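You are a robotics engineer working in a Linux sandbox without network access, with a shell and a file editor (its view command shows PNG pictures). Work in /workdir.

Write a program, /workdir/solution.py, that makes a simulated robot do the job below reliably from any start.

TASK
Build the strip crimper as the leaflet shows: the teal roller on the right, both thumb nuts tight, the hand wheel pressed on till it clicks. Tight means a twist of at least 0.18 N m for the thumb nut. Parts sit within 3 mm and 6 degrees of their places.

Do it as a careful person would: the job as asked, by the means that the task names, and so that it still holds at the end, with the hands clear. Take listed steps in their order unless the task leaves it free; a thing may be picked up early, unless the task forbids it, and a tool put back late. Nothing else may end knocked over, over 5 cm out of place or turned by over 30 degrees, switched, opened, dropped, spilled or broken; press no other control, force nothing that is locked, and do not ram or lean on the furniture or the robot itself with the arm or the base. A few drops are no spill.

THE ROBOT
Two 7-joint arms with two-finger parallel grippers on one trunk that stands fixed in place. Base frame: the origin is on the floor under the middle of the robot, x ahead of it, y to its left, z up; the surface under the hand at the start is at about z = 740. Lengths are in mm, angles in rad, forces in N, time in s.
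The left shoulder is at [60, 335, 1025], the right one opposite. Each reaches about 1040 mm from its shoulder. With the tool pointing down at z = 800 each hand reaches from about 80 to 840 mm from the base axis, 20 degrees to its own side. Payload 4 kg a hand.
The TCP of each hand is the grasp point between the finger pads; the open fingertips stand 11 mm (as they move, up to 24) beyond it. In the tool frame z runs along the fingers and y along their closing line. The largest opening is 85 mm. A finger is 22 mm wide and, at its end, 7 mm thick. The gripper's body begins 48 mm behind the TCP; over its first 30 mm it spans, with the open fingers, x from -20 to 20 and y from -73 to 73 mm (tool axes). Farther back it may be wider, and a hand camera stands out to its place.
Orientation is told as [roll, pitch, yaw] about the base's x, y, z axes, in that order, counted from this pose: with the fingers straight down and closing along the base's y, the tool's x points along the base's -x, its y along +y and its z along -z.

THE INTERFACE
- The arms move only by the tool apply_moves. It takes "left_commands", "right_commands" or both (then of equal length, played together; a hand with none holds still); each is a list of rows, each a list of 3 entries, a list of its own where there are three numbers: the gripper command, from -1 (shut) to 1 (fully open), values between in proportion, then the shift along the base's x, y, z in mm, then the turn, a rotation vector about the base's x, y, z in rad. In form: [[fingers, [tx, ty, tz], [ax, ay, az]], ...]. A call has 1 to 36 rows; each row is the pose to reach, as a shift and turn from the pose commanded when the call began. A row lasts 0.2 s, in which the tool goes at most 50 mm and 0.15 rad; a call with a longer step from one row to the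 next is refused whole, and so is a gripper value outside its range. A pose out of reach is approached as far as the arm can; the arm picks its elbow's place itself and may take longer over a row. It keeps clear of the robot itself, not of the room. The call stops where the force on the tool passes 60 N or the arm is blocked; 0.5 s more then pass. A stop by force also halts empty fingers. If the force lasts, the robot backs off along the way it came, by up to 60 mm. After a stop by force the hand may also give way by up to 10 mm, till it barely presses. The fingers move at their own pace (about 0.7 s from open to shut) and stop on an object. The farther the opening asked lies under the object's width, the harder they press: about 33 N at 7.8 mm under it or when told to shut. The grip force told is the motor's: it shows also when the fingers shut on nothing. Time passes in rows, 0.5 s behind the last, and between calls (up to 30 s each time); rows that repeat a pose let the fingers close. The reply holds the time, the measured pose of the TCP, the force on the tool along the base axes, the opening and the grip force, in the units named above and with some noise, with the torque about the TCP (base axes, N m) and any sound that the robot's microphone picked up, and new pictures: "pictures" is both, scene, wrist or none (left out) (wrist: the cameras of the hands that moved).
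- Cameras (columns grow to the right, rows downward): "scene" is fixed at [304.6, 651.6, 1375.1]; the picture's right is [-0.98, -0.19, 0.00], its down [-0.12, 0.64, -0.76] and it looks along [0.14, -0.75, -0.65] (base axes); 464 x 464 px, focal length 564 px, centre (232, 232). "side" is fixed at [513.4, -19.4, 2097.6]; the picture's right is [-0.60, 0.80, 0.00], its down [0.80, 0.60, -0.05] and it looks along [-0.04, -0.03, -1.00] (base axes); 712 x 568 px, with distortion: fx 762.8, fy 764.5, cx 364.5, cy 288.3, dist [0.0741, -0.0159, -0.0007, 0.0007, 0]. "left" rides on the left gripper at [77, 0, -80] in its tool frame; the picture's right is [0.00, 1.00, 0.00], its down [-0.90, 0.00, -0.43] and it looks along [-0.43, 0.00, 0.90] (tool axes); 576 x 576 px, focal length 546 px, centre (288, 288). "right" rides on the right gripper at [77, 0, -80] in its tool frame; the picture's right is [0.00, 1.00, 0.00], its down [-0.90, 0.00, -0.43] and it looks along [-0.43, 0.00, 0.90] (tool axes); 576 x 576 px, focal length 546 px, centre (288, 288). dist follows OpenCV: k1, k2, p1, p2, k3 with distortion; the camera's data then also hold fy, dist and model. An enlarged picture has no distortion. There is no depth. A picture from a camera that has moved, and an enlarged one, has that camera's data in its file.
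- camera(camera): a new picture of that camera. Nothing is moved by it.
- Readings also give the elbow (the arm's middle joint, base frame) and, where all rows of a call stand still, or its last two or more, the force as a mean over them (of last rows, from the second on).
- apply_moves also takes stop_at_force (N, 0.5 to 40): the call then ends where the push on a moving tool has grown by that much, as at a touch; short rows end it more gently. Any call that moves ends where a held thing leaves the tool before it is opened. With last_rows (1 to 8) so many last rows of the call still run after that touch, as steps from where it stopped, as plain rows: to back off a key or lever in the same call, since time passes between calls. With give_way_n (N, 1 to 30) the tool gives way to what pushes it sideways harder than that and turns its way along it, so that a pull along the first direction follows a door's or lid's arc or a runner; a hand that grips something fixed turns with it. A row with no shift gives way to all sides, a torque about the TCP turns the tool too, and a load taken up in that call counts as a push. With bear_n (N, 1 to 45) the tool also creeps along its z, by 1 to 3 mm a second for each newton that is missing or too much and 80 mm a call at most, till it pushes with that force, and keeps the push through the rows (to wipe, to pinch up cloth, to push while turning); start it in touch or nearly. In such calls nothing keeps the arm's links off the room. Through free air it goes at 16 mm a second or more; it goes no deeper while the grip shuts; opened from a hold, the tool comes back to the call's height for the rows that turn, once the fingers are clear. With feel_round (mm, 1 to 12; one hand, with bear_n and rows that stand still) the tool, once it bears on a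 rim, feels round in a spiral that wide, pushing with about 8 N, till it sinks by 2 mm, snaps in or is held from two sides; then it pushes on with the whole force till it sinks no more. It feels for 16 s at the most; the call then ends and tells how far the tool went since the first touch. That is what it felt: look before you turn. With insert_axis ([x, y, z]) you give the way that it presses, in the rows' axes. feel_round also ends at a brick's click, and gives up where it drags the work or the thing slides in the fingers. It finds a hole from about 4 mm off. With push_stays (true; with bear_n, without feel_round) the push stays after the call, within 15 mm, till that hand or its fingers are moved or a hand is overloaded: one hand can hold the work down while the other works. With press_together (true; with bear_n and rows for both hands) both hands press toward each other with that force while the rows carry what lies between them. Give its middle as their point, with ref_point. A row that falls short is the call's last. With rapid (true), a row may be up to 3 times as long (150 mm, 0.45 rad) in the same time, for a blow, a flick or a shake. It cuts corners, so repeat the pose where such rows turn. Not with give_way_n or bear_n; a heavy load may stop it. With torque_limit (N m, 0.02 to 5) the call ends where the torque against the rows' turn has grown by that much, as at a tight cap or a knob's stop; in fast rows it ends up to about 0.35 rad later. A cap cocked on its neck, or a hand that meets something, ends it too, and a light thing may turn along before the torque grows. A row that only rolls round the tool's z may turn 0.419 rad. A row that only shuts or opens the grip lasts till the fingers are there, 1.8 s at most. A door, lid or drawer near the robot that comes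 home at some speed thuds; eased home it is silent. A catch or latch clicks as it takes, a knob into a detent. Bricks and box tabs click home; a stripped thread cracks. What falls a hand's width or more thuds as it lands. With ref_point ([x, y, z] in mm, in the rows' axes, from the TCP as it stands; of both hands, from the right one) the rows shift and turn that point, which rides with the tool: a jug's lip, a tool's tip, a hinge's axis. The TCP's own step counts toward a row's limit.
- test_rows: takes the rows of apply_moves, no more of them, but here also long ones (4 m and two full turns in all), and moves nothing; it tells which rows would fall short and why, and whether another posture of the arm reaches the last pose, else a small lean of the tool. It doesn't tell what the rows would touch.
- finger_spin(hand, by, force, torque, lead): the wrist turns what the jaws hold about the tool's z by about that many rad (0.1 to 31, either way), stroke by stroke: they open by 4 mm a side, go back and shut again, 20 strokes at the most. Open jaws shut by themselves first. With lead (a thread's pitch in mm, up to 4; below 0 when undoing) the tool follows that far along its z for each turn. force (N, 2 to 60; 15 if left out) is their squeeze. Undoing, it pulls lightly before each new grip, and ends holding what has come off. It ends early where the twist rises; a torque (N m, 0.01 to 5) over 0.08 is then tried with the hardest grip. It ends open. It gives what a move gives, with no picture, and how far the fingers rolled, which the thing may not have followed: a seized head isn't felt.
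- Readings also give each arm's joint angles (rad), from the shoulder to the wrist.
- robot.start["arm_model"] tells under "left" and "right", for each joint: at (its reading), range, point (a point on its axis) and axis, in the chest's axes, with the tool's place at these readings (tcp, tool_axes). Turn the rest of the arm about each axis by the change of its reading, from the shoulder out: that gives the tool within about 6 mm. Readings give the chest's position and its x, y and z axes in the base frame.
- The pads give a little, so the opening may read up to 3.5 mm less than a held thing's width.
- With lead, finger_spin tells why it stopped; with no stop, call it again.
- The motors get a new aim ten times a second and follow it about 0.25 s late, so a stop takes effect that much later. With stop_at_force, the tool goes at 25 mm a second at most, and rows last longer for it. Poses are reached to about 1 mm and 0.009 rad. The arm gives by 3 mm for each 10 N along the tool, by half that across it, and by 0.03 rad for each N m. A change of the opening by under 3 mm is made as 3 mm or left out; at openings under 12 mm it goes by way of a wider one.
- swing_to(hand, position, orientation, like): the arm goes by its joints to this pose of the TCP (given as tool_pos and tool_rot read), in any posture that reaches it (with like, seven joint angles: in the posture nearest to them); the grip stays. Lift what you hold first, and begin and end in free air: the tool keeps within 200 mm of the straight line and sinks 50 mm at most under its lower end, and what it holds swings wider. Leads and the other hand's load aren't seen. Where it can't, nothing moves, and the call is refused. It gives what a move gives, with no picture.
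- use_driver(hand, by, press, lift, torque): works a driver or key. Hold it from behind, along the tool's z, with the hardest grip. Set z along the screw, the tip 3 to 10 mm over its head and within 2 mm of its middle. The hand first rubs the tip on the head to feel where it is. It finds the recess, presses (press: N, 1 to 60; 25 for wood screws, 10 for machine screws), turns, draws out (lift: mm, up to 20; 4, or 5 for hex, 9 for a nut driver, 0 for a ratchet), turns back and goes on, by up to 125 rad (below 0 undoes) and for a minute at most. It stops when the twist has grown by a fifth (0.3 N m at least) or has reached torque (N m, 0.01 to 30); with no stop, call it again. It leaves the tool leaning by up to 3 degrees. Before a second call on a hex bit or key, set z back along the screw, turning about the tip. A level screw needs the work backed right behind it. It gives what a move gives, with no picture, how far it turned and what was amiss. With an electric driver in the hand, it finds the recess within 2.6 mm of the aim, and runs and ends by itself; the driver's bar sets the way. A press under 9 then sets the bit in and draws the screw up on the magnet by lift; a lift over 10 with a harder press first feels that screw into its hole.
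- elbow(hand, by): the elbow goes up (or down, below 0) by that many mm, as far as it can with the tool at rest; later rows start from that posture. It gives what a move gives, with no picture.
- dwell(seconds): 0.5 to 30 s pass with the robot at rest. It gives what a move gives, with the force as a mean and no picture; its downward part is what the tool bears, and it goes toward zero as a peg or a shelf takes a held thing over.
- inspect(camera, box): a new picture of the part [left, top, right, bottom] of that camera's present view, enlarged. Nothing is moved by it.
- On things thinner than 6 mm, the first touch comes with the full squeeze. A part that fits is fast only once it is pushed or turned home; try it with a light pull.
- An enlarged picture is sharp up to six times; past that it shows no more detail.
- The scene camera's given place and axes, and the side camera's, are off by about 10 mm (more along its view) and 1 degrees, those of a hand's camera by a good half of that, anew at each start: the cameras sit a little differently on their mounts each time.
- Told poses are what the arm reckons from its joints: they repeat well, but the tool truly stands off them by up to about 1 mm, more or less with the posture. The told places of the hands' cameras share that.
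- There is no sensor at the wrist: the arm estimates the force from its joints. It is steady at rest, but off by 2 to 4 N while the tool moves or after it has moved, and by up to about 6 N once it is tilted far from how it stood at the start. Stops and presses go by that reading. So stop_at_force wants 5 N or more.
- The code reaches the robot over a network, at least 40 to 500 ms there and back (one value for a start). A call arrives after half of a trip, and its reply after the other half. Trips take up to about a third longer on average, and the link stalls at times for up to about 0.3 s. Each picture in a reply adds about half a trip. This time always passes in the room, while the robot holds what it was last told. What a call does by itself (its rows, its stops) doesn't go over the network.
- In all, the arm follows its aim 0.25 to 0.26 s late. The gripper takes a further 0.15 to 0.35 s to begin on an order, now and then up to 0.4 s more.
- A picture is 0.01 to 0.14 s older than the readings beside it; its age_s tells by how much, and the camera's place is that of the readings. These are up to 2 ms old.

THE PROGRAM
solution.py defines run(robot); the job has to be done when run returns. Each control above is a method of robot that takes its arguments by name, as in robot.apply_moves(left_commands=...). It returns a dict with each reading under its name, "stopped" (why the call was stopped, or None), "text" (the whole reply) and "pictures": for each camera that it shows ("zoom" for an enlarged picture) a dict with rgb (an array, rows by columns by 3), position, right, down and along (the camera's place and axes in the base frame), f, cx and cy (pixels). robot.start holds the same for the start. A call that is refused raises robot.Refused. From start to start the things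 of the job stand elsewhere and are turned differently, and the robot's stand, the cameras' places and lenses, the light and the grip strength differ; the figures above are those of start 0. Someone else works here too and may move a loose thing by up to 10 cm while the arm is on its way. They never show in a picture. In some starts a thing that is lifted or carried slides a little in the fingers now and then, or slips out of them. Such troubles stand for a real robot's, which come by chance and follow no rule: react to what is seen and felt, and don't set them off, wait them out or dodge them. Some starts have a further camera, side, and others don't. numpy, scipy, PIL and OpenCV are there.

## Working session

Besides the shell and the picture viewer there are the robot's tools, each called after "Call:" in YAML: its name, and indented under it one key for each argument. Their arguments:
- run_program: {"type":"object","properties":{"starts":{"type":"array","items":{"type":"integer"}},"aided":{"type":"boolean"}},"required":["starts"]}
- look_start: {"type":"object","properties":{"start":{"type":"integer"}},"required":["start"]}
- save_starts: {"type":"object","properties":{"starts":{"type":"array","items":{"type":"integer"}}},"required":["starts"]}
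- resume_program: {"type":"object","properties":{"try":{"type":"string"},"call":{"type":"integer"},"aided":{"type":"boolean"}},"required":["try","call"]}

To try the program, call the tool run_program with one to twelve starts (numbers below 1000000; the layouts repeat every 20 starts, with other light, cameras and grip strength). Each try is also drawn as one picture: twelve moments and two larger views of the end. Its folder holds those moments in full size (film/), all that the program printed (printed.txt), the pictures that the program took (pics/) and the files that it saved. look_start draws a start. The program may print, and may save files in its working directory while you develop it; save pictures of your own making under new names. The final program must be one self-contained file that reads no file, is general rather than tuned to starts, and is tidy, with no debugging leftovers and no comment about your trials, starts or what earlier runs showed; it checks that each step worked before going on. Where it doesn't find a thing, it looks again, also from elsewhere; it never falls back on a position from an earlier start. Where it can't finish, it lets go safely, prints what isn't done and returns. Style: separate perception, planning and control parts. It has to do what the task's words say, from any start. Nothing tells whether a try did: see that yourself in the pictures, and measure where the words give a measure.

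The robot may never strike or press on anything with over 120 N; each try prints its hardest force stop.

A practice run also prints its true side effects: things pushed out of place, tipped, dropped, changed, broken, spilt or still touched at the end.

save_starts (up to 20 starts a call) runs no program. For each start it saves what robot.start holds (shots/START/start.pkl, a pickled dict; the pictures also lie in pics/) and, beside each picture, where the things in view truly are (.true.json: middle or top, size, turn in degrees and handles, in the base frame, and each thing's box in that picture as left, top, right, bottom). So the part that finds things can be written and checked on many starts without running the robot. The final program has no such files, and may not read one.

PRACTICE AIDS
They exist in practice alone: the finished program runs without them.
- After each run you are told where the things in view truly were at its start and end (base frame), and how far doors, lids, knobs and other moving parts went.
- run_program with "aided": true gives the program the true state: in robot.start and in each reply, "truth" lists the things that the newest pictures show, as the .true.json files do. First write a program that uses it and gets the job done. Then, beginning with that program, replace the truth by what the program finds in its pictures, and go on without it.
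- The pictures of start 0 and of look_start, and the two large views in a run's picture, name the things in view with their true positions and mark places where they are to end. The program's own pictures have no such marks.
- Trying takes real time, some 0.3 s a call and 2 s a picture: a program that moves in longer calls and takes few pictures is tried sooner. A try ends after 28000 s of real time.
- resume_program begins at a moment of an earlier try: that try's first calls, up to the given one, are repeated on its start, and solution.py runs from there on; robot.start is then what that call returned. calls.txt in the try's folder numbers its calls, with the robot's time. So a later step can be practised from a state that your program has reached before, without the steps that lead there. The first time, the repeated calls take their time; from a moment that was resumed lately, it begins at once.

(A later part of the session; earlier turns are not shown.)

```bash
cd /workdir && wc -l src/*.py dev/*.py && cat src/a_geometry.py src/b_parts.py src/c_fitting.py
```

```text
   167 src/a_geometry.py
   214 src/b_parts.py
   181 src/c_fitting.py
   137 src/d_survey.py
   169 src/e_finding.py
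    82 src/f_arm.py
   260 src/g_planning.py
   134 src/h_hand.py
   348 src/i_job.py
    37 dev/base.py
     4 dev/build.py
    18 dev/fingers.py
    38 dev/fitbase.py
    51 dev/fitbase2.py
    78 dev/fitdims.py
    34 dev/fitfing.py
    31 dev/iksim.py
    40 dev/lib.py
    10 dev/mkcal.py
    14 dev/mont.py
    10 dev/sub.py
    25 dev/t1.py
    28 dev/t10.py
    34 dev/t2.py
    19 dev/t3.py
    20 dev/t4.py
    32 dev/t5.py
    13 dev/t6.py
    34 dev/t7.py
     5 dev/t8.py
    18 dev/t9.py
    14 dev/truths.py
     8 dev/v1.py
     9 dev/v2.py
    85 dev/x_log.py
    53 dev/x_survey.py
  2454 total
"""Builds the strip crimper with a two-armed robot.

Parts are found by colour in the hand cameras' pictures and measured by fitting
edge models to enlarged views. Lengths are in mm, angles in rad, forces in N.
"""
from dataclasses import dataclass
from functools import cache

import cv2
import numpy as np
from scipy.spatial.transform import Rotation

# =============================================================================
# Geometry
# =============================================================================

X, Y, Z = np.eye(3)


def unit(v):
    v = np.asarray(v, float)
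    return v / (np.linalg.norm(v, axis=-1, keepdims=True) + 1e-12)


def turn(vector):
    return Rotation.from_rotvec(vector).as_matrix()


def turn_vector(matrix):
    return Rotation.from_matrix(matrix).as_rotvec()


def frame(place=(0, 0, 0), axes=np.eye(3)):
    pose = np.eye(4)
    pose[:3, :3], pose[:3, 3] = axes, place
    return pose


def inverse(pose):
    return frame(-pose[:3, :3].T @ pose[:3, 3], pose[:3, :3].T)


def carry(pose, points):
    return np.asarray(points, float) @ pose[:3, :3].T + pose[:3, 3]


def shifted(pose, by):
    return frame(pose[:3, 3] + by, pose[:3, :3])


def turned(pose, vector, about=None):
    about = pose[:3, 3] if about is None else about
    rotation = turn(vector)
    return frame(about + rotation @ (pose[:3, 3] - about), rotation @ pose[:3, :3])


def angle_between(a, b):
    return float(np.arccos(np.clip(unit(a) @ unit(b), -1, 1)))


def turn_onto(a, b):
    """The shortest turn that takes direction a to direction b."""
    axis = np.cross(a, b)
    if np.linalg.norm(axis) < 1e-9:
        axis = np.cross(a, X if abs(unit(a)[0]) < 0.9 else Y)
    return unit(axis) * angle_between(a, b)


def heading(direction):
    return float(np.arctan2(direction[1], direction[0]))


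def wrap(angle, period=2 * np.pi):
    return (angle + period / 2) % period - period / 2


class Shape:
    """A rigid model: sample points on its edges, and triangles that hide things."""

    def __init__(self):
        self.points, self.tangents = np.zeros((0, 3)), np.zeros((0, 3))
        self.normals, self.sharp = np.zeros((0, 2, 3)), np.zeros(0, bool)
        self.triangles = np.zeros((0, 3, 3))

    def add_edges(self, starts, ends, normals, sharp, spacing):
        counts = np.maximum(1, np.round(np.linalg.norm(ends - starts, axis=1) / spacing)).astype(int)
        index = np.repeat(np.arange(len(counts)), counts)
        share = np.concatenate([(np.arange(n) + 0.5) / n for n in counts])[:, None]
        self.points = np.vstack([self.points, starts[index] + share * (ends - starts)[index]])
        self.tangents = np.vstack([self.tangents, unit(ends - starts)[index]])
        self.normals = np.vstack([self.normals, normals[index]])
        self.sharp = np.concatenate([self.sharp, sharp[index]])

    def loft(self, rings, spacing=1.5, crease=0.45):
        """Adds a solid through anticlockwise rings, given from the bottom outward and up."""
        rings = np.asarray(rings, float)
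        a, d = rings[:-1], rings[1:]
        b, c = np.roll(a, -1, 1), np.roll(d, -1, 1)
        faces = unit(np.cross(c - a, d - b))
        triangles = np.concatenate([np.stack([a, b, c], 2), np.stack([a, c, d], 2)]).reshape(-1, 3, 3)
        area = np.linalg.norm(np.cross(*(triangles[:, 1:] - triangles[:, :1]).transpose(1, 0, 2)), axis=1)
        self.triangles = np.vstack([self.triangles, triangles[area > 1e-6]])
        for starts, ends, one, other in ((a, b, np.roll(faces, 1, 0), faces), (a, d, np.roll(faces, 1, 1), faces)):
            starts, ends, one, other = (v.reshape(-1, 3) for v in (starts, ends, one, other))
            bend = (one * other).sum(1)
            real = (np.linalg.norm(ends - starts, axis=1) > 1e-6) & (bend < 0.9999)
            self.add_edges(starts[real], ends[real], np.stack([one, other], 1)[real],
                           bend[real] < np.cos(crease), spacing)
        return self

    def lathe(self, profile, centre=(0, 0), sides=36, **options):
        """Adds a turned solid from (radius, z) pairs; a radius may be an outline."""
        circle = round_outline(np.ones(sides))
        rings = []
        for radius, z in profile:
            outline = radius * circle if np.isscalar(radius) else radius
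            rings.append(np.c_[outline + centre, np.full(len(outline), z)])
        return self.loft(rings, **options)

    def box(self, size, bottom, top, centre=(0, 0), **options):
        outline = rectangle(*size)
        return self.lathe([(0 * outline, bottom), (outline, bottom), (outline, top), (0 * outline, top)],
                          centre, **options)

    def mark(self, outline, z, facing=1, spacing=1.0):
        """Adds the rim of an opening in a level face."""
        starts = np.c_[outline, np.full(len(outline), z)]
        self.add_edges(starts, np.roll(starts, -1, 0), np.tile(facing * Z, (len(starts), 2, 1)),
                       np.ones(len(starts), bool), spacing)
        return self

    def visible_edges(self, pose, eye, screens=()):
        """Indices of the edge points seen from eye; screens are triangles in the base frame."""
        local_eye = carry(inverse(pose), eye)
        front = np.einsum('nkj,nj->nk', self.normals, local_eye - self.points) > 0
        drawn = np.flatnonzero((self.sharp & front.any(1)) | (front[:, 0] != front[:, 1]))
        lifted = self.points[drawn] + 0.08 * unit(self.normals[drawn].sum(1))
        seen = ~hidden(lifted, local_eye, self.triangles)
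        for triangles in screens:
            seen &= ~hidden(carry(pose, lifted), eye, triangles)
        return drawn[seen]


def round_outline(radii, angles=None):
    angles = np.arange(len(radii)) * 2 * np.pi / len(radii) if angles is None else angles
    return np.c_[radii * np.cos(angles), radii * np.sin(angles)]


def circle(radius, centre=(0, 0), sides=32):
    return round_outline(np.full(sides, float(radius))) + centre


def rectangle(length, width, centre=(0, 0)):
    return np.array([[1, -1], [1, 1], [-1, 1], [-1, -1]]) * (length / 2, width / 2) + centre


def hidden(points, eye, triangles):
    """Which points lie behind any of the triangles as seen from eye."""
    if not len(triangles) or not len(points):
        return np.zeros(len(points), bool)
    a, b, c = (triangles - eye).transpose(1, 0, 2)
    volume = (np.cross(a, b) * c).sum(1)
    facing = volume < -1e-9
    rays = (points - eye).astype(np.float32)
    shares = [rays @ (np.cross(p, q)[facing] / volume[facing, None]).T.astype(np.float32)
              for p, q in ((a, b), (b, c), (c, a))]
    return ((shares[0] >= 0) & (shares[1] >= 0) & (shares[2] >= 0) & (sum(shares) > 1.0005)).any(1)
# =============================================================================
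# Models of the gripper and of the things on the table
# =============================================================================

TABLE = 740.0
OPENINGS = (0, 12.2, 25.2, 42.3, 64.4, 85)
FINGER_COMMANDS = (-1, -0.7, -0.4, 0, 0.5, 1)
PAD_WIDTH, PAD_LENGTH, PAD_THICKNESS = 22.0, 37.5, 6.6
CAMERA_MOUNT = frame((77, 0, -80), np.array([Y, unit([-0.9029, 0, -0.4298]), unit([-0.4298, 0, 0.9029])]).T)
DOWN = np.diag([-1.0, 1.0, -1.0])

BASE_HEIGHT, AXLE_X, STUD_X, STUD_TOP, POCKET_Y = 24.0, 17.3, 58.0, 45.0, 36.0
PIN_TOP, NECK_TOP, POCKET_DEPTH = 33.0, 51.0, 15.0
TOOTH_PITCH = 2 * np.pi / 14
LEAFLET_WIDTH, LEAFLET_RUN, LEAFLET_RISE = 420.0, 145.0, 263.0
HOLDER_PLACES = ((-60, 70, 32), (-15, 70, 32))


def fingertip(opening):
    """How far the fingertips stand beyond the TCP."""
    return np.sqrt(57.15 ** 2 - ((opening - 11.3) / 2) ** 2) - 32.25


def pad_outline(tip):
    corner, arc = 4.85, np.linspace(0, np.pi / 2, 5)
    side = np.vstack([[PAD_WIDTH / 2, tip - PAD_LENGTH],
                      np.c_[PAD_WIDTH / 2 - corner * (1 - np.cos(arc)), tip - corner * (1 - np.sin(arc))]])
    return np.vstack([side, side[::-1] * (-1, 1)])


def finger_pads(opening):
    tip = fingertip(opening)
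    outline = pad_outline(tip)
    middle = 0 * outline + (0, tip - 10)
    inner, rubber, outer = opening / 2 + np.array([0, 1.5, PAD_THICKNESS])
    shape = Shape()
    for low, high in ((inner, rubber), (rubber, outer), (-rubber, -inner), (-outer, -rubber)):
        shape.loft([np.insert(ring, 1, y, axis=1)
                    for ring, y in ((middle, high), (outline, high), (outline, low), (middle, low))])
    return shape


def finger_screen(opening):
    """Triangles, in the tool frame, round all of the fingers that the camera sees."""
    tip, shape = fingertip(opening), Shape()
    for side in (-1, 1):
        for bottom, top, thickness in ((-PAD_LENGTH, 0.3, PAD_THICKNESS + 0.5), (-PAD_LENGTH, -8, 14), (-70, -30, 30)):
            shape.box((PAD_WIDTH + 0.6, thickness), tip + bottom, tip + top,
                      (0, side * (opening + thickness - 0.5) / 2), spacing=100)
    return shape.triangles


def box_surface(low, high, spacing):
    grid = np.stack(np.meshgrid(*(np.linspace(a, b, int((b - a) / spacing) + 2) for a, b in zip(low, high))), -1)
    return grid[((grid == low) | (grid == high)).any(-1)]


@cache
def gripper_points(opening, grip_width):
    """Points on the fingers, and on the rest of the hand, as they close from an opening to a width."""
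    tip, inner, half = fingertip(grip_width), opening / 2, PAD_WIDTH / 2
    ends = np.vstack([pad_outline(tip), [(x, tip) for x in (-3, 0, 3)]])
    fingers = np.vstack([*(np.insert(ends, 1, y, axis=1) for y in np.linspace(grip_width / 2, inner + PAD_THICKNESS, 6)),
                         box_surface((-half, inner, tip - 36), (half, inner + 13.5, tip - 10), 4)])
    links = box_surface((-19, inner - 4, -48), (19, inner + 30, tip - 36), 10)
    body = [box_surface(low, high, 12) for low, high in (
        ((-20, -73, -78), (20, 73, -44)), ((-45, -52, -190), (45, 52, -78)), ((-66, -32, -150), (-35, 32, -90)),
        ((40, -22, -120), (106, 22, -66)), ((40, -49, -190), (91, 49, -135)), ((-46, -46, -350), (46, 46, -190)))]
    return np.vstack([fingers, fingers * (1, -1, 1)]), np.vstack([links, links * (1, -1, 1), *body])


def roller_shape(bottom, necked):
    angles = TOOTH_PITCH * np.arange(14)[:, None] + [-0.133, -0.036, 0.036, 0.133]
    teeth, top = round_outline(np.tile([14.65, 18.5, 18.5, 14.65], 14), angles.ravel()), bottom + 22
    shape = Shape().lathe([(0 * teeth, bottom), (teeth, bottom), (teeth, top), (0 * teeth, top)])
    shape.mark(circle(4.3), bottom, -1)
    if necked:
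        return shape.lathe([(0, top), (8, top), (8, top + 23.5), (6.5, top + 25), (0, top + 25)])
    return shape.mark(circle(4.3), top)


def guide_shape():
    shape = Shape().box((23.5, 11.6), -18.7, 2.1)
    return shape.box((10.5, 11.6), 2.1, 18.7, (6.5, 0)).box((10.5, 11.6), 2.1, 18.7, (-6.5, 0))


def plate_shape():
    shape = Shape().box((144.3, 32.3), -2.5, 2.5)
    for x, radius in ((-STUD_X, 3.3), (-AXLE_X, 4.3), (AXLE_X, 8.35), (STUD_X, 3.3)):
        shape.mark(circle(radius, (x, 0)), 2.5).mark(circle(radius, (x, 0)), -2.5, -1)
    return shape


def wheel_shape():
    rim = round_outline(19.5 + 0.8 * np.cos(9 * np.arange(54) * 2 * np.pi / 54))
    return Shape().lathe([(0 * rim, -11), (12 * unit(rim), -11), (12 * unit(rim), -3), (rim, -3), (rim, 9),
                          (0.872 * rim, 11), (0 * rim, 11)], crease=0.7).mark(circle(8.2), -11, -1)


def base_shape():
    """The crimper's base; its origin is the middle of the top, and x runs to the right."""
    shape = Shape().box((156, 106), -18, 0, spacing=3).box((160, 110), -BASE_HEIGHT, -18, spacing=6)
    for side in (-1, 1):
        shape.mark(circle(4.3, (side * AXLE_X, 0)), 0).mark(rectangle(24.6, 12.6, (0, side * POCKET_Y)), 0)
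        shape.lathe([(0, 0), (3, 0), (3, STUD_TOP - 1), (2, STUD_TOP), (0, STUD_TOP)], (side * STUD_X, 0), 16, spacing=3)
    return shape


def leaflet_shape():
    """The origin is the middle of the leaflet's lower edge, and y runs away from the robot."""
    side = np.array([[0, 0], [LEAFLET_RUN, LEAFLET_RISE], [LEAFLET_RUN + 3, LEAFLET_RISE - 2], [3, 0]])
    middle, half = 0 * side + side.mean(0), LEAFLET_WIDTH / 2
    return Shape().loft([np.insert(ring, 0, x, axis=1) for ring, x in
                         ((middle, half), (side, half), (side, -half), (middle, -half))], spacing=6)


def board_shape(fixtures):
    shape = Shape().box((200, 220), 0, 8, spacing=5)
    for size, top, centre in fixtures:
        shape.box(size, 8, top, centre, spacing=3)
    return shape


def tube_shape(radius, half_height, bore, outer_chamfer, inner_chamfer):
    upper = [(radius, half_height - outer_chamfer), (radius - outer_chamfer, half_height),
             (bore + inner_chamfer, half_height), (bore, half_height - inner_chamfer)]
    lower = [(r, -z) for r, z in upper[::-1]]
    return Shape().lathe([*lower, *upper, lower[0]])


SHAPES = {
    'base': base_shape(),
    'leaflet': leaflet_shape(),
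    'roller board': board_shape([((85, 30), 22, (-37.5, 70)), ((58, 10), 16, (53, 70))]),
    'frame board': board_shape([((9, 54), 20, (-38, 65)), ((9, 54), 20, (38, 65))]),
    'pin': Shape().lathe([(0, -24), (2.8, -24), (4, -22.5), (4, 22.5), (2.8, 24), (0, 24)], sides=24),
    'washer': tube_shape(12, 2, 4.3, 0.4, 0.5),
    'yellow roller': roller_shape(-11, False),
    'teal roller': roller_shape(-23.5, True),
    'guide': guide_shape(),
    'spacer': tube_shape(8, 13.5, 3.4, 0.5, 0.8),
    'plate': plate_shape(),
    'nut': Shape().lathe([(3.3, -6.5), (7, -6.5), (7, -2.5), (13.1, -2.5), (13.1, 6.5), (3.3, 6.5), (3.3, -6.5)]),
    'wheel': wheel_shape()}


def all_round(count, width, phase=0.0, cost=0.0):
    return tuple((phase + 2 * np.pi * n / count, width, cost) for n in range(count))


@dataclass(frozen=True)
class Kind:
    """A kind of part. Its origin is its middle, and z points up once it is built in."""
    name: str
    colour: str
    areas: tuple      # least and greatest size of its patch in a picture
    height: float
    period: float     # the turn after which it looks the same; 0 if round
    reversible: bool
    grips: tuple      # each: the tool's yaw, the width held, a cost
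    band: tuple       # the stretch of z that the pads may hold
    tip: float        # the z down to which the fingertips should reach
    lean: float       # how far the tool may lean from the part's axis when building it in

    @property
    def shape(self):
        return SHAPES[self.name]


ROLLER_GRIPS = all_round(14, 36.3) + all_round(14, 37, TOOTH_PITCH / 2, 1.5)
KINDS = {kind.name: kind for kind in (
    Kind('pin', 'steel', (150, 400), 48, 0, True, all_round(24, 8), (-22, 22), 6, 1.4),
    Kind('washer', 'white', (350, 480), 4, 0, True, all_round(24, 24), (-2, 2), -4.2, 0.1),
    Kind('yellow roller', 'golden', (850, 1400), 22, TOOTH_PITCH, True, ROLLER_GRIPS, (-11, 11), -5, 0.45),
    Kind('teal roller', 'teal', (900, 1550), 47, TOOTH_PITCH, False, ROLLER_GRIPS, (-23.5, -1.5), -16, 0.45),
    Kind('guide', 'red', (290, 1050), 38, np.pi, False,
         all_round(2, 24, np.pi / 2) + all_round(2, 12, 0, 1.0), (-18, 18), 1, 0.45),
    Kind('spacer', 'black', (200, 480), 27, 0, True, all_round(24, 16), (-13, 13), -3, 0.45),
    Kind('plate', 'blue', (3200, 4700), 5, 2 * np.pi, True, all_round(2, 32.3), (-2.5, 2.5), -3.8, 0),
    Kind('nut', 'golden', (300, 600), 13, 0, False, all_round(24, 26), (-2.5, 6.5), -2, 0),
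    Kind('wheel', 'orange', (750, 1350), 22, 2 * np.pi / 9, False, all_round(18, 39.4, np.pi / 18), (-3, 9), -3, 0))}


@dataclass(frozen=True)
class Seat:
    """A part's place in the crimper, in the frame of the base."""
    label: str
    kind: Kind
    x: float
    y: float
    floor: float      # the height of the part's underside when it is home
    mouth: float      # the height at which it first meets the crimper
    over: str = None  # the built-in part that it goes over
    slack: float = 0  # how far above its place it may be let go

    def pose(self, spin=0.0):
        return frame((self.x, self.y, self.floor + self.kind.height / 2), turn(spin * Z))


STEPS = (
    Seat('left axle pin', KINDS['pin'], -AXLE_X, 0, PIN_TOP - 48, 0, slack=2),
    Seat('right axle pin', KINDS['pin'], AXLE_X, 0, PIN_TOP - 48, 0, slack=2),
    Seat('left washer', KINDS['washer'], -AXLE_X, 0, 0, PIN_TOP, 'left axle pin', 3),
    Seat('right washer', KINDS['washer'], AXLE_X, 0, 0, PIN_TOP, 'right axle pin', 3),
    Seat('yellow roller', KINDS['yellow roller'], -AXLE_X, 0, 4, PIN_TOP, 'left axle pin', 3),
    Seat('teal roller', KINDS['teal roller'], AXLE_X, 0, 4, PIN_TOP, 'right axle pin', 3),
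    Seat('far strip guide', KINDS['guide'], 0, POCKET_Y, -POCKET_DEPTH, 0),
    Seat('near strip guide', KINDS['guide'], 0, -POCKET_Y, -POCKET_DEPTH, 0),
    Seat('left spacer', KINDS['spacer'], -STUD_X, 0, 0, STUD_TOP, slack=3),
    Seat('right spacer', KINDS['spacer'], STUD_X, 0, 0, STUD_TOP, slack=3),
    Seat('top plate', KINDS['plate'], 0, 0, 27, NECK_TOP, slack=2),
    Seat('left thumb nut', KINDS['nut'], -STUD_X, 0, 32, STUD_TOP),
    Seat('right thumb nut', KINDS['nut'], STUD_X, 0, 32, STUD_TOP),
    Seat('hand wheel', KINDS['wheel'], AXLE_X, 0, 37, NECK_TOP, 'teal roller'))
# =============================================================================
# Perception: pictures and edge fitting
# =============================================================================

class Picture:
    """A hand camera's picture; `mount_error` is shared with the hand and refined by calibration."""

    def __init__(self, data, mount_error):
        axes = Rotation.from_matrix(np.array([data['right'], data['down'], data['along']]).T).as_matrix()
        self.told = frame(data['position'], axes)
        self.tool = self.told @ inverse(CAMERA_MOUNT)
        self.mount_error = mount_error
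        self.rgb = np.asarray(data['rgb'])
        self.focal, self.centre = float(data['f']), np.array([data['cx'], data['cy']]) - 0.5
        self.lab = cv2.cvtColor(self.rgb.astype(np.float32) / 255, cv2.COLOR_RGB2Lab)
        self.screens = []
        self.blurs, self.edge_maps = {}, {}

    @property
    def pose(self):
        return self.told @ self.mount_error

    @property
    def eye(self):
        return self.pose[:3, 3]

    def project(self, points):
        local = carry(inverse(self.pose), points)
        return self.centre + self.focal * local[..., :2] / np.maximum(local[..., 2:], 1.0)

    def ray(self, pixels):
        flat = (np.asarray(pixels, float) - self.centre) / self.focal
        return np.concatenate([flat, np.ones_like(flat[..., :1])], -1) @ self.pose[:3, :3].T

    def on_level(self, pixels, z):
        ray = self.ray(pixels)
        return self.eye + ray * (z - self.eye[2]) / np.minimum(ray[..., 2:], -1e-3)

    def scale(self, point):
        """Pixels per mm at that point."""
        return self.focal / max(carry(inverse(self.pose), point)[2], 1.0)

    def contains(self, pixels, margin=2):
        return ((pixels > margin) & (pixels < np.array(self.rgb.shape[1::-1]) - 1 - margin)).all(-1)

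    def shows(self, point):
        return bool(self.contains(self.project(point), 15)
                    and not any(hidden(point[None], self.eye, triangles)[0] for triangles in self.screens))

    def sample(self, pixels, blur):
        blur = round(2 ** (round(2 * np.log2(blur)) / 2), 2)
        if blur not in self.blurs:
            self.blurs[blur] = cv2.GaussianBlur(self.lab, (0, 0), blur)
        grid = pixels.reshape(len(pixels), -1, 2).astype(np.float32)
        colours = cv2.remap(self.blurs[blur], grid, None, cv2.INTER_LINEAR, borderMode=cv2.BORDER_REPLICATE)
        return colours.reshape(pixels.shape[:-1] + (3,))

    def edge_map(self, shrink):
        """How clear an edge runs across each of eight directions, in the picture shrunk that many times."""
        if shrink not in self.edge_maps:
            small = cv2.GaussianBlur(self.lab, (0, 0), 0.8 * shrink)[::shrink, ::shrink]
            by_column, by_row = (cv2.Sobel(small, -1, *order, scale=0.4) for order in ((1, 0), (0, 1)))
            slopes = np.array([np.linalg.norm(np.float32(np.cos(a)) * by_column + np.float32(np.sin(a)) * by_row, axis=2)
                               for a in np.arange(8) * np.pi / 8])
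            clear = np.maximum(slopes - 1.2 * np.roll(slopes, 4, 0) - 1.0, 0)
            self.edge_maps[shrink] = clear / (clear + 8.0)
        return self.edge_maps[shrink]

    def outline(self, shape, pose, screens=()):
        """The shape's edge points that this picture shows: indices, pixels and directions along the edges."""
        index = shape.visible_edges(pose, self.eye, [*self.screens, *screens])
        points = carry(pose, shape.points[index])
        pixels = self.project(points)
        along = self.project(points + 0.1 * shape.tangents[index] @ pose[:3, :3].T) - pixels
        usable = self.contains(pixels) & (np.linalg.norm(along, axis=1) > 0.02 * self.scale(pose[:3, 3]))
        return index[usable], pixels[usable], unit(along[usable])


class EdgeMatch:
    """A shape's visible edge points, each paired with the best picture edge within `reach` mm."""

    STEPS = 8
    COMMON_ERROR = 0.03  # the part of the misfits that does not average out

    def __init__(self, picture, shape, pose, reach, screens=()):
        self.picture = picture
        self.scale = picture.scale(pose[:3, 3])
        self.index, pixels, along = picture.outline(shape, pose, screens)
        self.local = shape.points[self.index]
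        self.across = along[:, ::-1] * (1, -1)
        self.step = max(0.4, reach * self.scale / self.STEPS)
        self.offsets, self.weights = np.zeros(len(pixels)), np.zeros(len(pixels))
        if len(pixels):
            self.search(pixels, along)
        self.targets = pixels + self.offsets[:, None] * self.across

    def search(self, pixels, along):
        steps = np.arange(-self.STEPS - 2, self.STEPS + 3)
        blur = max(0.8, 0.6 * self.step)
        stride = max(1.2, 1.2 * self.step)
        grid = (pixels[:, None, None] + self.step * steps[None, :, None, None] * self.across[:, None, None]
                + stride * np.array([-1, 0, 1])[None, None, :, None] * along[:, None, None])
        colours = self.picture.sample(grid, blur)
        to_contrast = 2.5 * np.hypot(blur, 1.0)
        slope = (colours[:, 2:] - colours[:, :-2]).mean(2) / (2 * self.step)
        drift = (colours[:, 1:-1, 2] - colours[:, 1:-1, 0]) / (2 * stride)
        strength = to_contrast * np.linalg.norm(slope, axis=2)
        askew = to_contrast * np.linalg.norm(drift, axis=2)[:, 1:-1]
        before, here, after = strength[:, :-2], strength[:, 1:-1], strength[:, 2:]
        clear = np.maximum(here - 1.5 * askew - 1.0, 0) * ((here >= before) & (here > after))
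        merit = clear / (clear + 8.0)
        best = (merit * np.exp(-(steps[2:-2] / (0.8 * self.STEPS)) ** 2)).argmax(1)
        pick = np.arange(len(pixels)), best
        bend = np.minimum(before[pick] - 2 * here[pick] + after[pick], -1e-6)
        self.offsets = self.step * (steps[2:-2][best] + np.clip(0.5 * (before[pick] - after[pick]) / bend, -1, 1))
        self.weights = merit[pick]

    def equations(self, pose, spread):
        """Misfits in mm, their weights, and their gradients by each point's place."""
        points = carry(pose, self.local)
        camera = self.picture.pose
        local = carry(inverse(camera), points)
        misfit = ((self.picture.project(points) - self.targets) * self.across).sum(1) / self.scale
        gradient = np.c_[self.across, -(self.across * local[:, :2]).sum(1) / local[:, 2]]
        gradient = gradient * (self.picture.focal / self.scale / local[:, 2:]) @ camera[:3, :3].T
        spread = max(spread, 0.5 / self.scale)
        variance = spread ** 2 + self.weights.sum() * self.COMMON_ERROR ** 2
        return points, misfit, self.weights / (1 + (misfit / spread) ** 2) ** 2 / variance, gradient

    def support(self, tolerance):
        """For each point, how well a picture edge within the tolerance backs it (0 to 1)."""
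        tolerance = max(tolerance * self.scale, 1.0)
        return np.minimum(1.0, 1.6 * self.weights) * np.exp(-(self.offsets / tolerance) ** 2)


def deviation(pose, reference):
    """The shift and the turn, in base axes, from the reference to the pose."""
    return np.array([(pose - reference)[:3, 3], turn_vector(pose[:3, :3] @ reference[:3, :3].T)])


def fit_pose(pictures, shape, start, doubt, reaches, screens=(), axes=None):
    """Fits a shape's pose; doubt holds the start's six standard deviations, in its own or the given axes."""
    pose, axes = start, start[:3, :3] if axes is None else axes
    stiffness = np.diag(1 / np.asarray(doubt, float) ** 2)
    for reach in reaches:
        matches = [EdgeMatch(picture, shape, pose, reach, screens) for picture in pictures]
        for spread in (0.8 * reach, 0.5 * reach, 0.3 * reach):
            normal, side = stiffness.copy(), -stiffness @ (deviation(pose, start) @ axes).ravel()
            for match in matches:
                points, misfit, weights, gradient = match.equations(pose, spread)
                jacobian = np.c_[gradient @ axes, np.cross(points - pose[:3, 3], gradient) @ axes]
                normal += jacobian.T @ (jacobian * weights[:, None])
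                side -= jacobian.T @ (misfit * weights)
            step = np.linalg.solve(normal, side)
            pose = shifted(turned(pose, axes @ step[3:]), axes @ step[:3])
    return pose


def edge_score(pictures, shape, pose, tolerance=0.3, screens=()):
    """The share of the shape's visible edges that the pictures confirm."""
    support = np.concatenate([EdgeMatch(picture, shape, pose, 2 * tolerance, screens).support(tolerance)
                              for picture in pictures])
    return float(support.sum() / (len(support) + 5))


def search_shift(picture, shape, pose, span, grain, screens=()):
    """Slides the shape's outline over the picture by up to `span` mm; gives the best score and ray."""
    scale = picture.scale(pose[:3, 3])
    shrink = max(1, round(grain * scale))
    reach = int(span * scale / shrink) + 1
    maps = picture.edge_map(shrink)
    _, pixels, along = picture.outline(shape, pose, screens)
    every = len(pixels) // 150 + 1
    directions = np.round(np.arctan2(-along[:, 0], along[:, 1]) * 8 / np.pi).astype(int) % 8
    total = np.zeros((2 * reach + 1, 2 * reach + 1), np.float32)
    for (column, row), direction in zip(np.round(pixels[::every] / shrink).astype(int) - reach, directions[::every]):
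        patch = maps[direction, max(row, 0):row + 2 * reach + 1, max(column, 0):column + 2 * reach + 1]
        total[max(-row, 0):, max(-column, 0):][:patch.shape[0], :patch.shape[1]] += patch
    best = np.array(np.unravel_index(total.argmax(), total.shape))[::-1]
    ray = picture.ray(picture.project(pose[:3, 3]) + shrink * (best - reach))
    return total.max() / (len(pixels) / every + 5), ray
```

```bash
cd /workdir && cat src/d_survey.py src/e_finding.py
```

```text
# =============================================================================
# Perception: the camera's mount, and the layout of the table
# =============================================================================

def measure_mount(picture, opening):
    """The camera's error on its mount, from where the finger pads show; also how well they fit."""
    pads, tool = finger_pads(opening + 0.2), picture.tool
    fits = []
    for nearer in np.arange(-12, 13, 3):
        pose = shifted(tool, nearer * picture.pose[:3, 2])
        _, ray = search_shift(picture, pads, pose, 12, 0.5)
        pose[:3, 3] = picture.eye + ray * carry(inverse(picture.pose), pose[:3, 3])[2]
        pose = fit_pose([picture], pads, pose, [5, 5, 5, 0.02, 0.02, 0.02], [1.5, 1, 0.6, 0.4, 0.3])
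        fits.append((edge_score([picture], pads, pose, 0.15), pose))
    score, pose = max(fits, key=lambda fit: fit[0])
    return inverse(CAMERA_MOUNT) @ inverse(pose) @ picture.pose, score


def log_colours(picture):
    """Per pixel: the logarithms of red over green and of blue over green, and the brightness."""
    rgb = cv2.GaussianBlur(picture.rgb.astype(np.float32), (0, 0), 1.0) + 8
    return np.dstack([np.log(rgb[..., [0, 2]] / rgb[..., 1:2]), rgb[..., 1]])


def table_tint(pictures):
    """The table's colour in one camera, against which all other colours are judged."""
    spots = np.stack(np.meshgrid(np.arange(290, 620, 6.0), np.arange(-450, 400, 6.0), [TABLE]), -1).reshape(-1, 3)
    samples = []
    for picture in pictures:
        pixels = picture.project(spots)
        column, row = pixels[picture.contains(pixels)].round().astype(int).T
        samples.append(log_colours(picture)[row, column])
    samples = np.vstack(samples)
    samples = samples[(abs(samples[:, 0] + 0.1) < 0.2) & (abs(samples[:, 1]) < 0.25) & (samples[:, 2] > 70)]
    return np.median(samples[:, :2], 0)


def colour_masks(picture, tint):
    red, blue, light = log_colours(picture).transpose(2, 0, 1)
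    red, blue = red - tint[0], blue - tint[1]
    free = np.ones(red.shape, np.uint8)
    for triangles in picture.screens:
        for corners in picture.project(triangles):
            cv2.fillConvexPoly(free, corners.round().astype(np.int32), 0)
    free = cv2.erode(free, np.ones((5, 5), np.uint8)) > 0
    table = free & (abs(red + 0.005) < 0.035) & (abs(blue) < 0.04) & (light > 45)
    wood = free & (abs(red - 0.28) < 0.14) & (abs(blue + 0.32) < 0.15)
    level = np.median(np.r_[light[table], 1.35 * light[wood], 160])
    grey = (abs(red - 0.06) < 0.11) & (abs(blue - 0.01) < 0.13)
    masks = dict(table=table, wood=wood, free=free,
                 teal=(red < -0.25) & (abs(blue + 0.12) < 0.17), blue=(blue > 0.22) & (red < -0.05),
                 red=(red > 0.42) & (blue > -0.15), orange=(red > 0.44) & (blue < -0.3),
                 golden=(blue < -0.33 - 0.6 * np.maximum(red, 0)) & (red < 0.38),
                 black=grey & (light < 0.56 * level) & (red > 0.0),
                 white=grey & ~table & (light > 1.08 * level), steel=grey & ~table)
    return {name: mask & free for name, mask in masks.items()}


class Plan:
    """A grid over the table, indexed [x, y]."""

    CORNER, SIZE = np.array([100.0, -700.0]), np.array([900, 1400])

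    def __init__(self, cell):
        self.cell = cell
        self.shape = tuple(int(n) for n in self.SIZE // cell)

    def spots(self, z):
        x, y = self.CORNER[:, None, None] + self.cell * np.indices(self.shape)
        return np.dstack([x, y, np.full(self.shape, z)])

    def cells(self, points):
        index = np.rint((points[..., :2] - self.CORNER) / self.cell).astype(np.int32)
        return np.clip(index[..., 0], 0, self.shape[0] - 1), np.clip(index[..., 1], 0, self.shape[1] - 1)

    def shares(self, pictures, names, z):
        """For each colour, the share of the pictures in which a spot at that height shows it."""
        totals = {name: np.zeros(self.shape, np.float32) for name in ('free', *names)}
        for picture in pictures:
            pixels = picture.project(self.spots(z)).astype(np.float32)
            for name, total in totals.items():
                total += cv2.remap(picture.masks[name].astype(np.float32), pixels, None, cv2.INTER_LINEAR)
        return [totals[name] / (totals['free'] + 0.05) for name in names]

    def best_match(self, terms, yaws):
        """Where weighted rectangles (share, weight, size, centre) together cover the most of their shares."""
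        best = (-np.inf, None)
        for yaw in yaws:
            axes, total = turn(yaw * Z), 0
            for share, weight, size, centre in terms:
                corners = rectangle(*size, centre) @ axes[:2, :2].T / self.cell
                half = int(abs(corners).max()) + 1
                kernel = np.zeros((2 * half + 1, 2 * half + 1), np.float32)
                cv2.fillConvexPoly(kernel, np.rint(16 * (corners[:, ::-1] + half)).astype(np.int32), 1, shift=4)
                total = total + weight * cv2.filter2D(share, -1, kernel / kernel.sum(), borderType=cv2.BORDER_CONSTANT)
            cell = np.array(np.unravel_index(total.argmax(), self.shape))
            best = max(best, (total.max(), frame([*(self.CORNER + self.cell * cell), TABLE], axes)), key=lambda m: m[0])
        return best[1]


def settle_flat(pictures, shape, pose):
    """Fits a thing that stands on the table; gives the score and the pose."""
    pictures = [picture for picture in pictures if len(picture.outline(shape, pose)[0]) > 15]
    if not pictures:
        return 0.0, pose
    pose = fit_pose(pictures, shape, pose, [8, 8, 0.3, 0.001, 0.001, 0.1], [8, 5, 3, 2])
    return edge_score(pictures, shape, pose, 1.5), pose


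def find_leaflet(pictures):
    plan = Plan(4)
    white, table = plan.shares(pictures, ('white', 'table'), TABLE)
    terms = [(white, 1, (420, 9), (0, 7)), (table, 1, (420, 9), (0, -7)), (table, -1, (420, 50), (0, 28))]
    return settle_flat(pictures, SHAPES['leaflet'], plan.best_match(terms, np.radians(np.arange(-120, -59, 2.5))))


def find_slabs(pictures):
    """The two cork boards and the base, as the largest patches of wood colour: a score and a pose by name."""
    plan = Plan(4)
    wood, table = plan.shares(pictures, ('wood', 'table'), TABLE + 12)
    cover = np.clip(wood - table, -1, 1)
    poses = []
    for size in ((200, 220), (200, 220), (160, 110)):
        poses.append(plan.best_match([(cover, 1, size, (0, 0))], np.radians(np.arange(-178, 0, 4))))
        local = carry(inverse(poses[-1]), plan.spots(TABLE))
        cover[(abs(local[..., :2]) < np.array(size) / 2 + 3).all(-1)] = -1
    frames, rollers = sorted((settle_flat(pictures, SHAPES['roller board'], pose) for pose in poses[:2]),
                             key=lambda fit: fit[0])
    return {'roller board': rollers, 'frame board': settle_flat(pictures, SHAPES['frame board'], frames[1]),
            'base': settle_flat(pictures, SHAPES['base'], shifted(poses[2], BASE_HEIGHT * Z))}


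def find_bare_table(pictures):
    """Spots, 10 mm apart, where the table's own top shows."""
    plan = Plan(10)
    bare = (plan.shares(pictures, ('table',), TABLE)[0] > 0.6).astype(np.uint8)
    return plan.spots(TABLE)[cv2.morphologyEx(bare, cv2.MORPH_OPEN, np.ones((5, 5), np.uint8)) > 0][:, :2]
# =============================================================================
# Perception: finding and measuring the parts
# =============================================================================

def patches(picture, kind):
    """Patches of a kind's colour: where each would stand, and how well its size and surroundings suit."""
    mask = picture.masks[kind.colour].astype(np.uint8)
    brush = cv2.getStructuringElement(cv2.MORPH_ELLIPSE, (3, 3))
    mask = cv2.morphologyEx(cv2.morphologyEx(mask, cv2.MORPH_OPEN, brush), cv2.MORPH_CLOSE, brush, iterations=2)
    ground = picture.masks['table'] | picture.masks['wood']
    for contour in cv2.findContours(mask, cv2.RETR_EXTERNAL, cv2.CHAIN_APPROX_SIMPLE)[0]:
        hull = cv2.convexHull(contour)
        moments = cv2.moments(hull)
        if moments['m00'] < 20:
            continue
        middle = np.array([moments['m10'], moments['m01']]) / moments['m00']
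        spot = picture.on_level(middle, TABLE + 5 + min(kind.height, 36) / 2)
        scale = picture.scale(spot)
        area = (moments['m00'] + cv2.arcLength(hull, True) / 2) / scale ** 2
        misfit = max(0, np.log(kind.areas[0] / area), np.log(area / kind.areas[1]))
        ring = middle + circle(0.6 * np.ptp(hull[:, 0], axis=0).max() + 6 * scale)
        column, row = ring[picture.contains(ring)].round().astype(int).T
        surround = ground[row, column].sum() / (picture.masks['free'][row, column].sum() + 1)
        if misfit < 1.0 and surround > 0.35:
            yield spot, np.exp(-(misfit / 0.45) ** 2) * surround


def sightings(pictures, kind):
    """Places where a part of that kind may be, the likeliest first."""
    seen = [patch for picture in pictures for patch in patches(picture, kind)]
    places = []
    while seen:
        spots, weights = (np.array(column) for column in zip(*seen))
        near = np.linalg.norm(spots[:, None] - spots, axis=2) < max(14, 0.4 * kind.areas[0] ** 0.5)
        group = near[(near @ weights).argmax()]
        spot = np.average(spots[group], 0, weights[group])
        chances = sum(picture.shows(spot) for picture in pictures)
        places.append((weights[group].sum() / (max(chances, group.sum()) + 0.5), spot))
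        seen = [patch for patch, taken in zip(seen, group) if not taken]
    return [(merit, spot) for merit, spot in sorted(places, key=lambda place: -place[0]) if merit > 0.1]


def view_size(kind):
    """The width, in mm, of an enlarged picture that suits a kind."""
    return max(90, 2.7 * np.linalg.norm(kind.shape.points, axis=1).max())


def postures(kind, tilts):
    """Orientations in which to try a kind, for the given tilts (in degrees) from upright."""
    size = np.linalg.norm(kind.shape.points, axis=1).max()
    step = np.clip(5.0 / size, 0.07, 0.4)
    for tilt in np.radians(tilts):
        if tilt > np.pi / 2 and kind.reversible:
            continue
        count = max(1, round(2 * np.pi * abs(np.sin(tilt)) / step))
        if kind.period < np.pi:
            spins = [0] if not kind.period else np.arange(3 if count == 1 else 2) * kind.period / (3 if count == 1 else 2)
        elif count == 1:
            spins = np.arange(0, kind.period, step)
        else:
            spins, count = np.arange(0, kind.period, np.pi / 2), round(2 * np.pi / step)
        for azimuth in np.arange(count) * 2 * np.pi / count:
            for spin in spins:
                yield turn(azimuth * Z) @ turn(tilt * Y) @ turn(spin * Z)


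def crossing(eyes, rays):
    """The point nearest to all the rays, and by how much they miss it."""
    across = [np.eye(3) - np.outer(ray, ray) for ray in unit(rays)]
    point = np.linalg.solve(sum(across) + 1e-9 * np.eye(3), sum(a @ eye for a, eye in zip(across, eyes)))
    return point, max(np.linalg.norm(a @ (point - eye)) for a, eye in zip(across, eyes))


def evidence(pictures, kind, pose, screens):
    """The share of the edges that are confirmed, and a merit that also rises with their length."""
    support = np.concatenate([EdgeMatch(picture, kind.shape, pose, 0.7, screens).support(0.35) for picture in pictures])
    return support.sum() / (len(support) + 5), (support - 0.35).sum()


def loose_doubt(kind, place, tilt):
    return [place, place, place, tilt, tilt, tilt if kind.period else 1e-4]


def best_fits(pictures, kind, spot, orientations, screens):
    """Fits the kind round a spot, beginning from the orientations that match the pictures best."""
    first, tries = pictures[0], []
    for axes in orientations:
        tries.append((*search_shift(first, kind.shape, frame(spot, axes), 16, 1.0, screens), axes))
    ranked = []
    for score, ray, axes in sorted(tries, key=lambda entry: -entry[0])[:24]:
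        place = first.eye + ray * (spot[2] - first.eye[2]) / ray[2]
        others = [search_shift(picture, kind.shape, frame(place, axes), 14, 1.0, screens) for picture in pictures[1:]]
        place, miss = crossing([picture.eye for picture in pictures], [ray, *(other[1] for other in others)])
        ranked.append((score + sum(other[0] for other in others) - 0.05 * miss, frame(place, axes)))
    fits = []
    for _, pose in sorted(ranked, key=lambda entry: -entry[0])[:6]:
        pose = fit_pose(pictures, kind.shape, pose, loose_doubt(kind, 4, 0.2), [2.5, 1.8, 1.2, 0.7, 0.4], screens)
        fits.append((*evidence(pictures, kind, pose, screens), pose))
    return fits


def measure_part(pictures, kind, spot, screens=()):
    """The pose of a part near that spot, from two close pictures, and the share of its edges confirmed."""
    fits = []
    for tilts in ((0, 180), (90,), (18, 42), (65, 138, 162)):
        fits += best_fits(pictures, kind, spot, postures(kind, tilts), screens)
        share, _, pose = max(fits, key=lambda fit: fit[1])
        if share > 0.6:
            break
    return share, pose


def settled(kind, pose):
    """The pose stood exactly on end or on its side if it is nearly so; a round part gets a level y axis."""
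    tilt, hinge = angle_between(Z, pose[:3, 2]), unit(turn_onto(Z, pose[:3, 2]))
    if abs(wrap(tilt, np.pi / 2)) < 0.12:
        pose = turned(pose, -wrap(tilt, np.pi / 2) * hinge)
    if abs(wrap(tilt, np.pi)) < 0.12:
        return pose
    spin = heading(hinge @ pose[:3, :3]) - np.pi / 2
    if kind.period:
        spin = wrap(spin, np.pi / 2) if kind.period >= np.pi and abs(wrap(spin, np.pi / 2)) < 0.12 else 0
    return turned(pose, spin * pose[:3, 2])


def confirm_part(pictures, kind, pose, screens):
    """Fits a part where it was last seen; gives the share of its edges confirmed, and its pose."""
    pose = fit_pose(pictures, kind.shape, pose, [2.5, 2.5, 0.2, 0.005, 0.005, 0.1], [3, 2, 1.2, 0.7, 0.4], screens, np.eye(3))
    return evidence(pictures, kind, pose, screens)[0], pose


def measure_held(picture, kind, expected):
    """The pose in the tool frame of a part between the fingers, where it may have slid or swung."""
    tool, axes = picture.tool, picture.tool[:3, :3]
    start = tool @ expected
    pose = fit_pose([picture], kind.shape, start, [0.5, 0.2, 0.5, 0.005, 0.01, 0.01], [2, 1.2, 0.7, 0.4, 0.3], axes=axes)
    share, merit = evidence([picture], kind, pose, ())
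    tries = []
    for swing in np.arange(-6, 7) * 0.08:
        for farther in (-7, 0, 7):
            guess = shifted(turned(start, swing * axes[:, 1]), farther * unit(start[:3, 3] - picture.eye))
            score, ray = search_shift(picture, kind.shape, guess, 14, 0.5)
            guess[:3, 3] = picture.eye + unit(ray) * np.linalg.norm(guess[:3, 3] - picture.eye)
            tries.append((score, guess))
    for _, guess in sorted(tries, key=lambda entry: -entry[0])[:4]:
        guess = fit_pose([picture], kind.shape, guess, [4, 1, 4, 0.02, 0.1, 0.05], [2, 1.2, 0.7, 0.4, 0.3], axes=axes)
        other_share, other_merit = evidence([picture], kind, guess, ())
        if other_merit > merit + 0.25 * abs(merit) + 8:
            share, merit, pose = other_share, other_merit, guess
    return share, inverse(tool) @ pose


def measure_base(pictures, pose, screens, reaches=(4, 2.5, 1.5, 0.8, 0.5)):
    """Fits the base where it was last seen; gives the share of its edges confirmed, and its pose."""
    pose = fit_pose(pictures, SHAPES['base'], pose, [3, 3, 1.5, 0.004, 0.004, 0.03], reaches, screens)
    return edge_score(pictures, SHAPES['base'], pose, 0.5, screens), pose


def measure_built(pictures, kind, home, screens):
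    """Fits a part at its place in the crimper, free to stand too high or turned; gives share and pose."""
    spins = np.arange(3) * kind.period / 3 if kind.period < np.pi else [0]
    fits = []
    for spin in np.unique(spins):
        for rise in (0, 4):
            start = shifted(turned(home, spin * Z), rise * Z)
            pose = fit_pose(pictures, kind.shape, start, [0.3, 0.3, 4, 0.02, 0.02, 0.1], [2, 1.2, 0.7, 0.4], screens)
            fits.append((*evidence(pictures, kind, pose, screens), pose))
    share, _, pose = max(fits, key=lambda fit: fit[1])
    return share, pose
```

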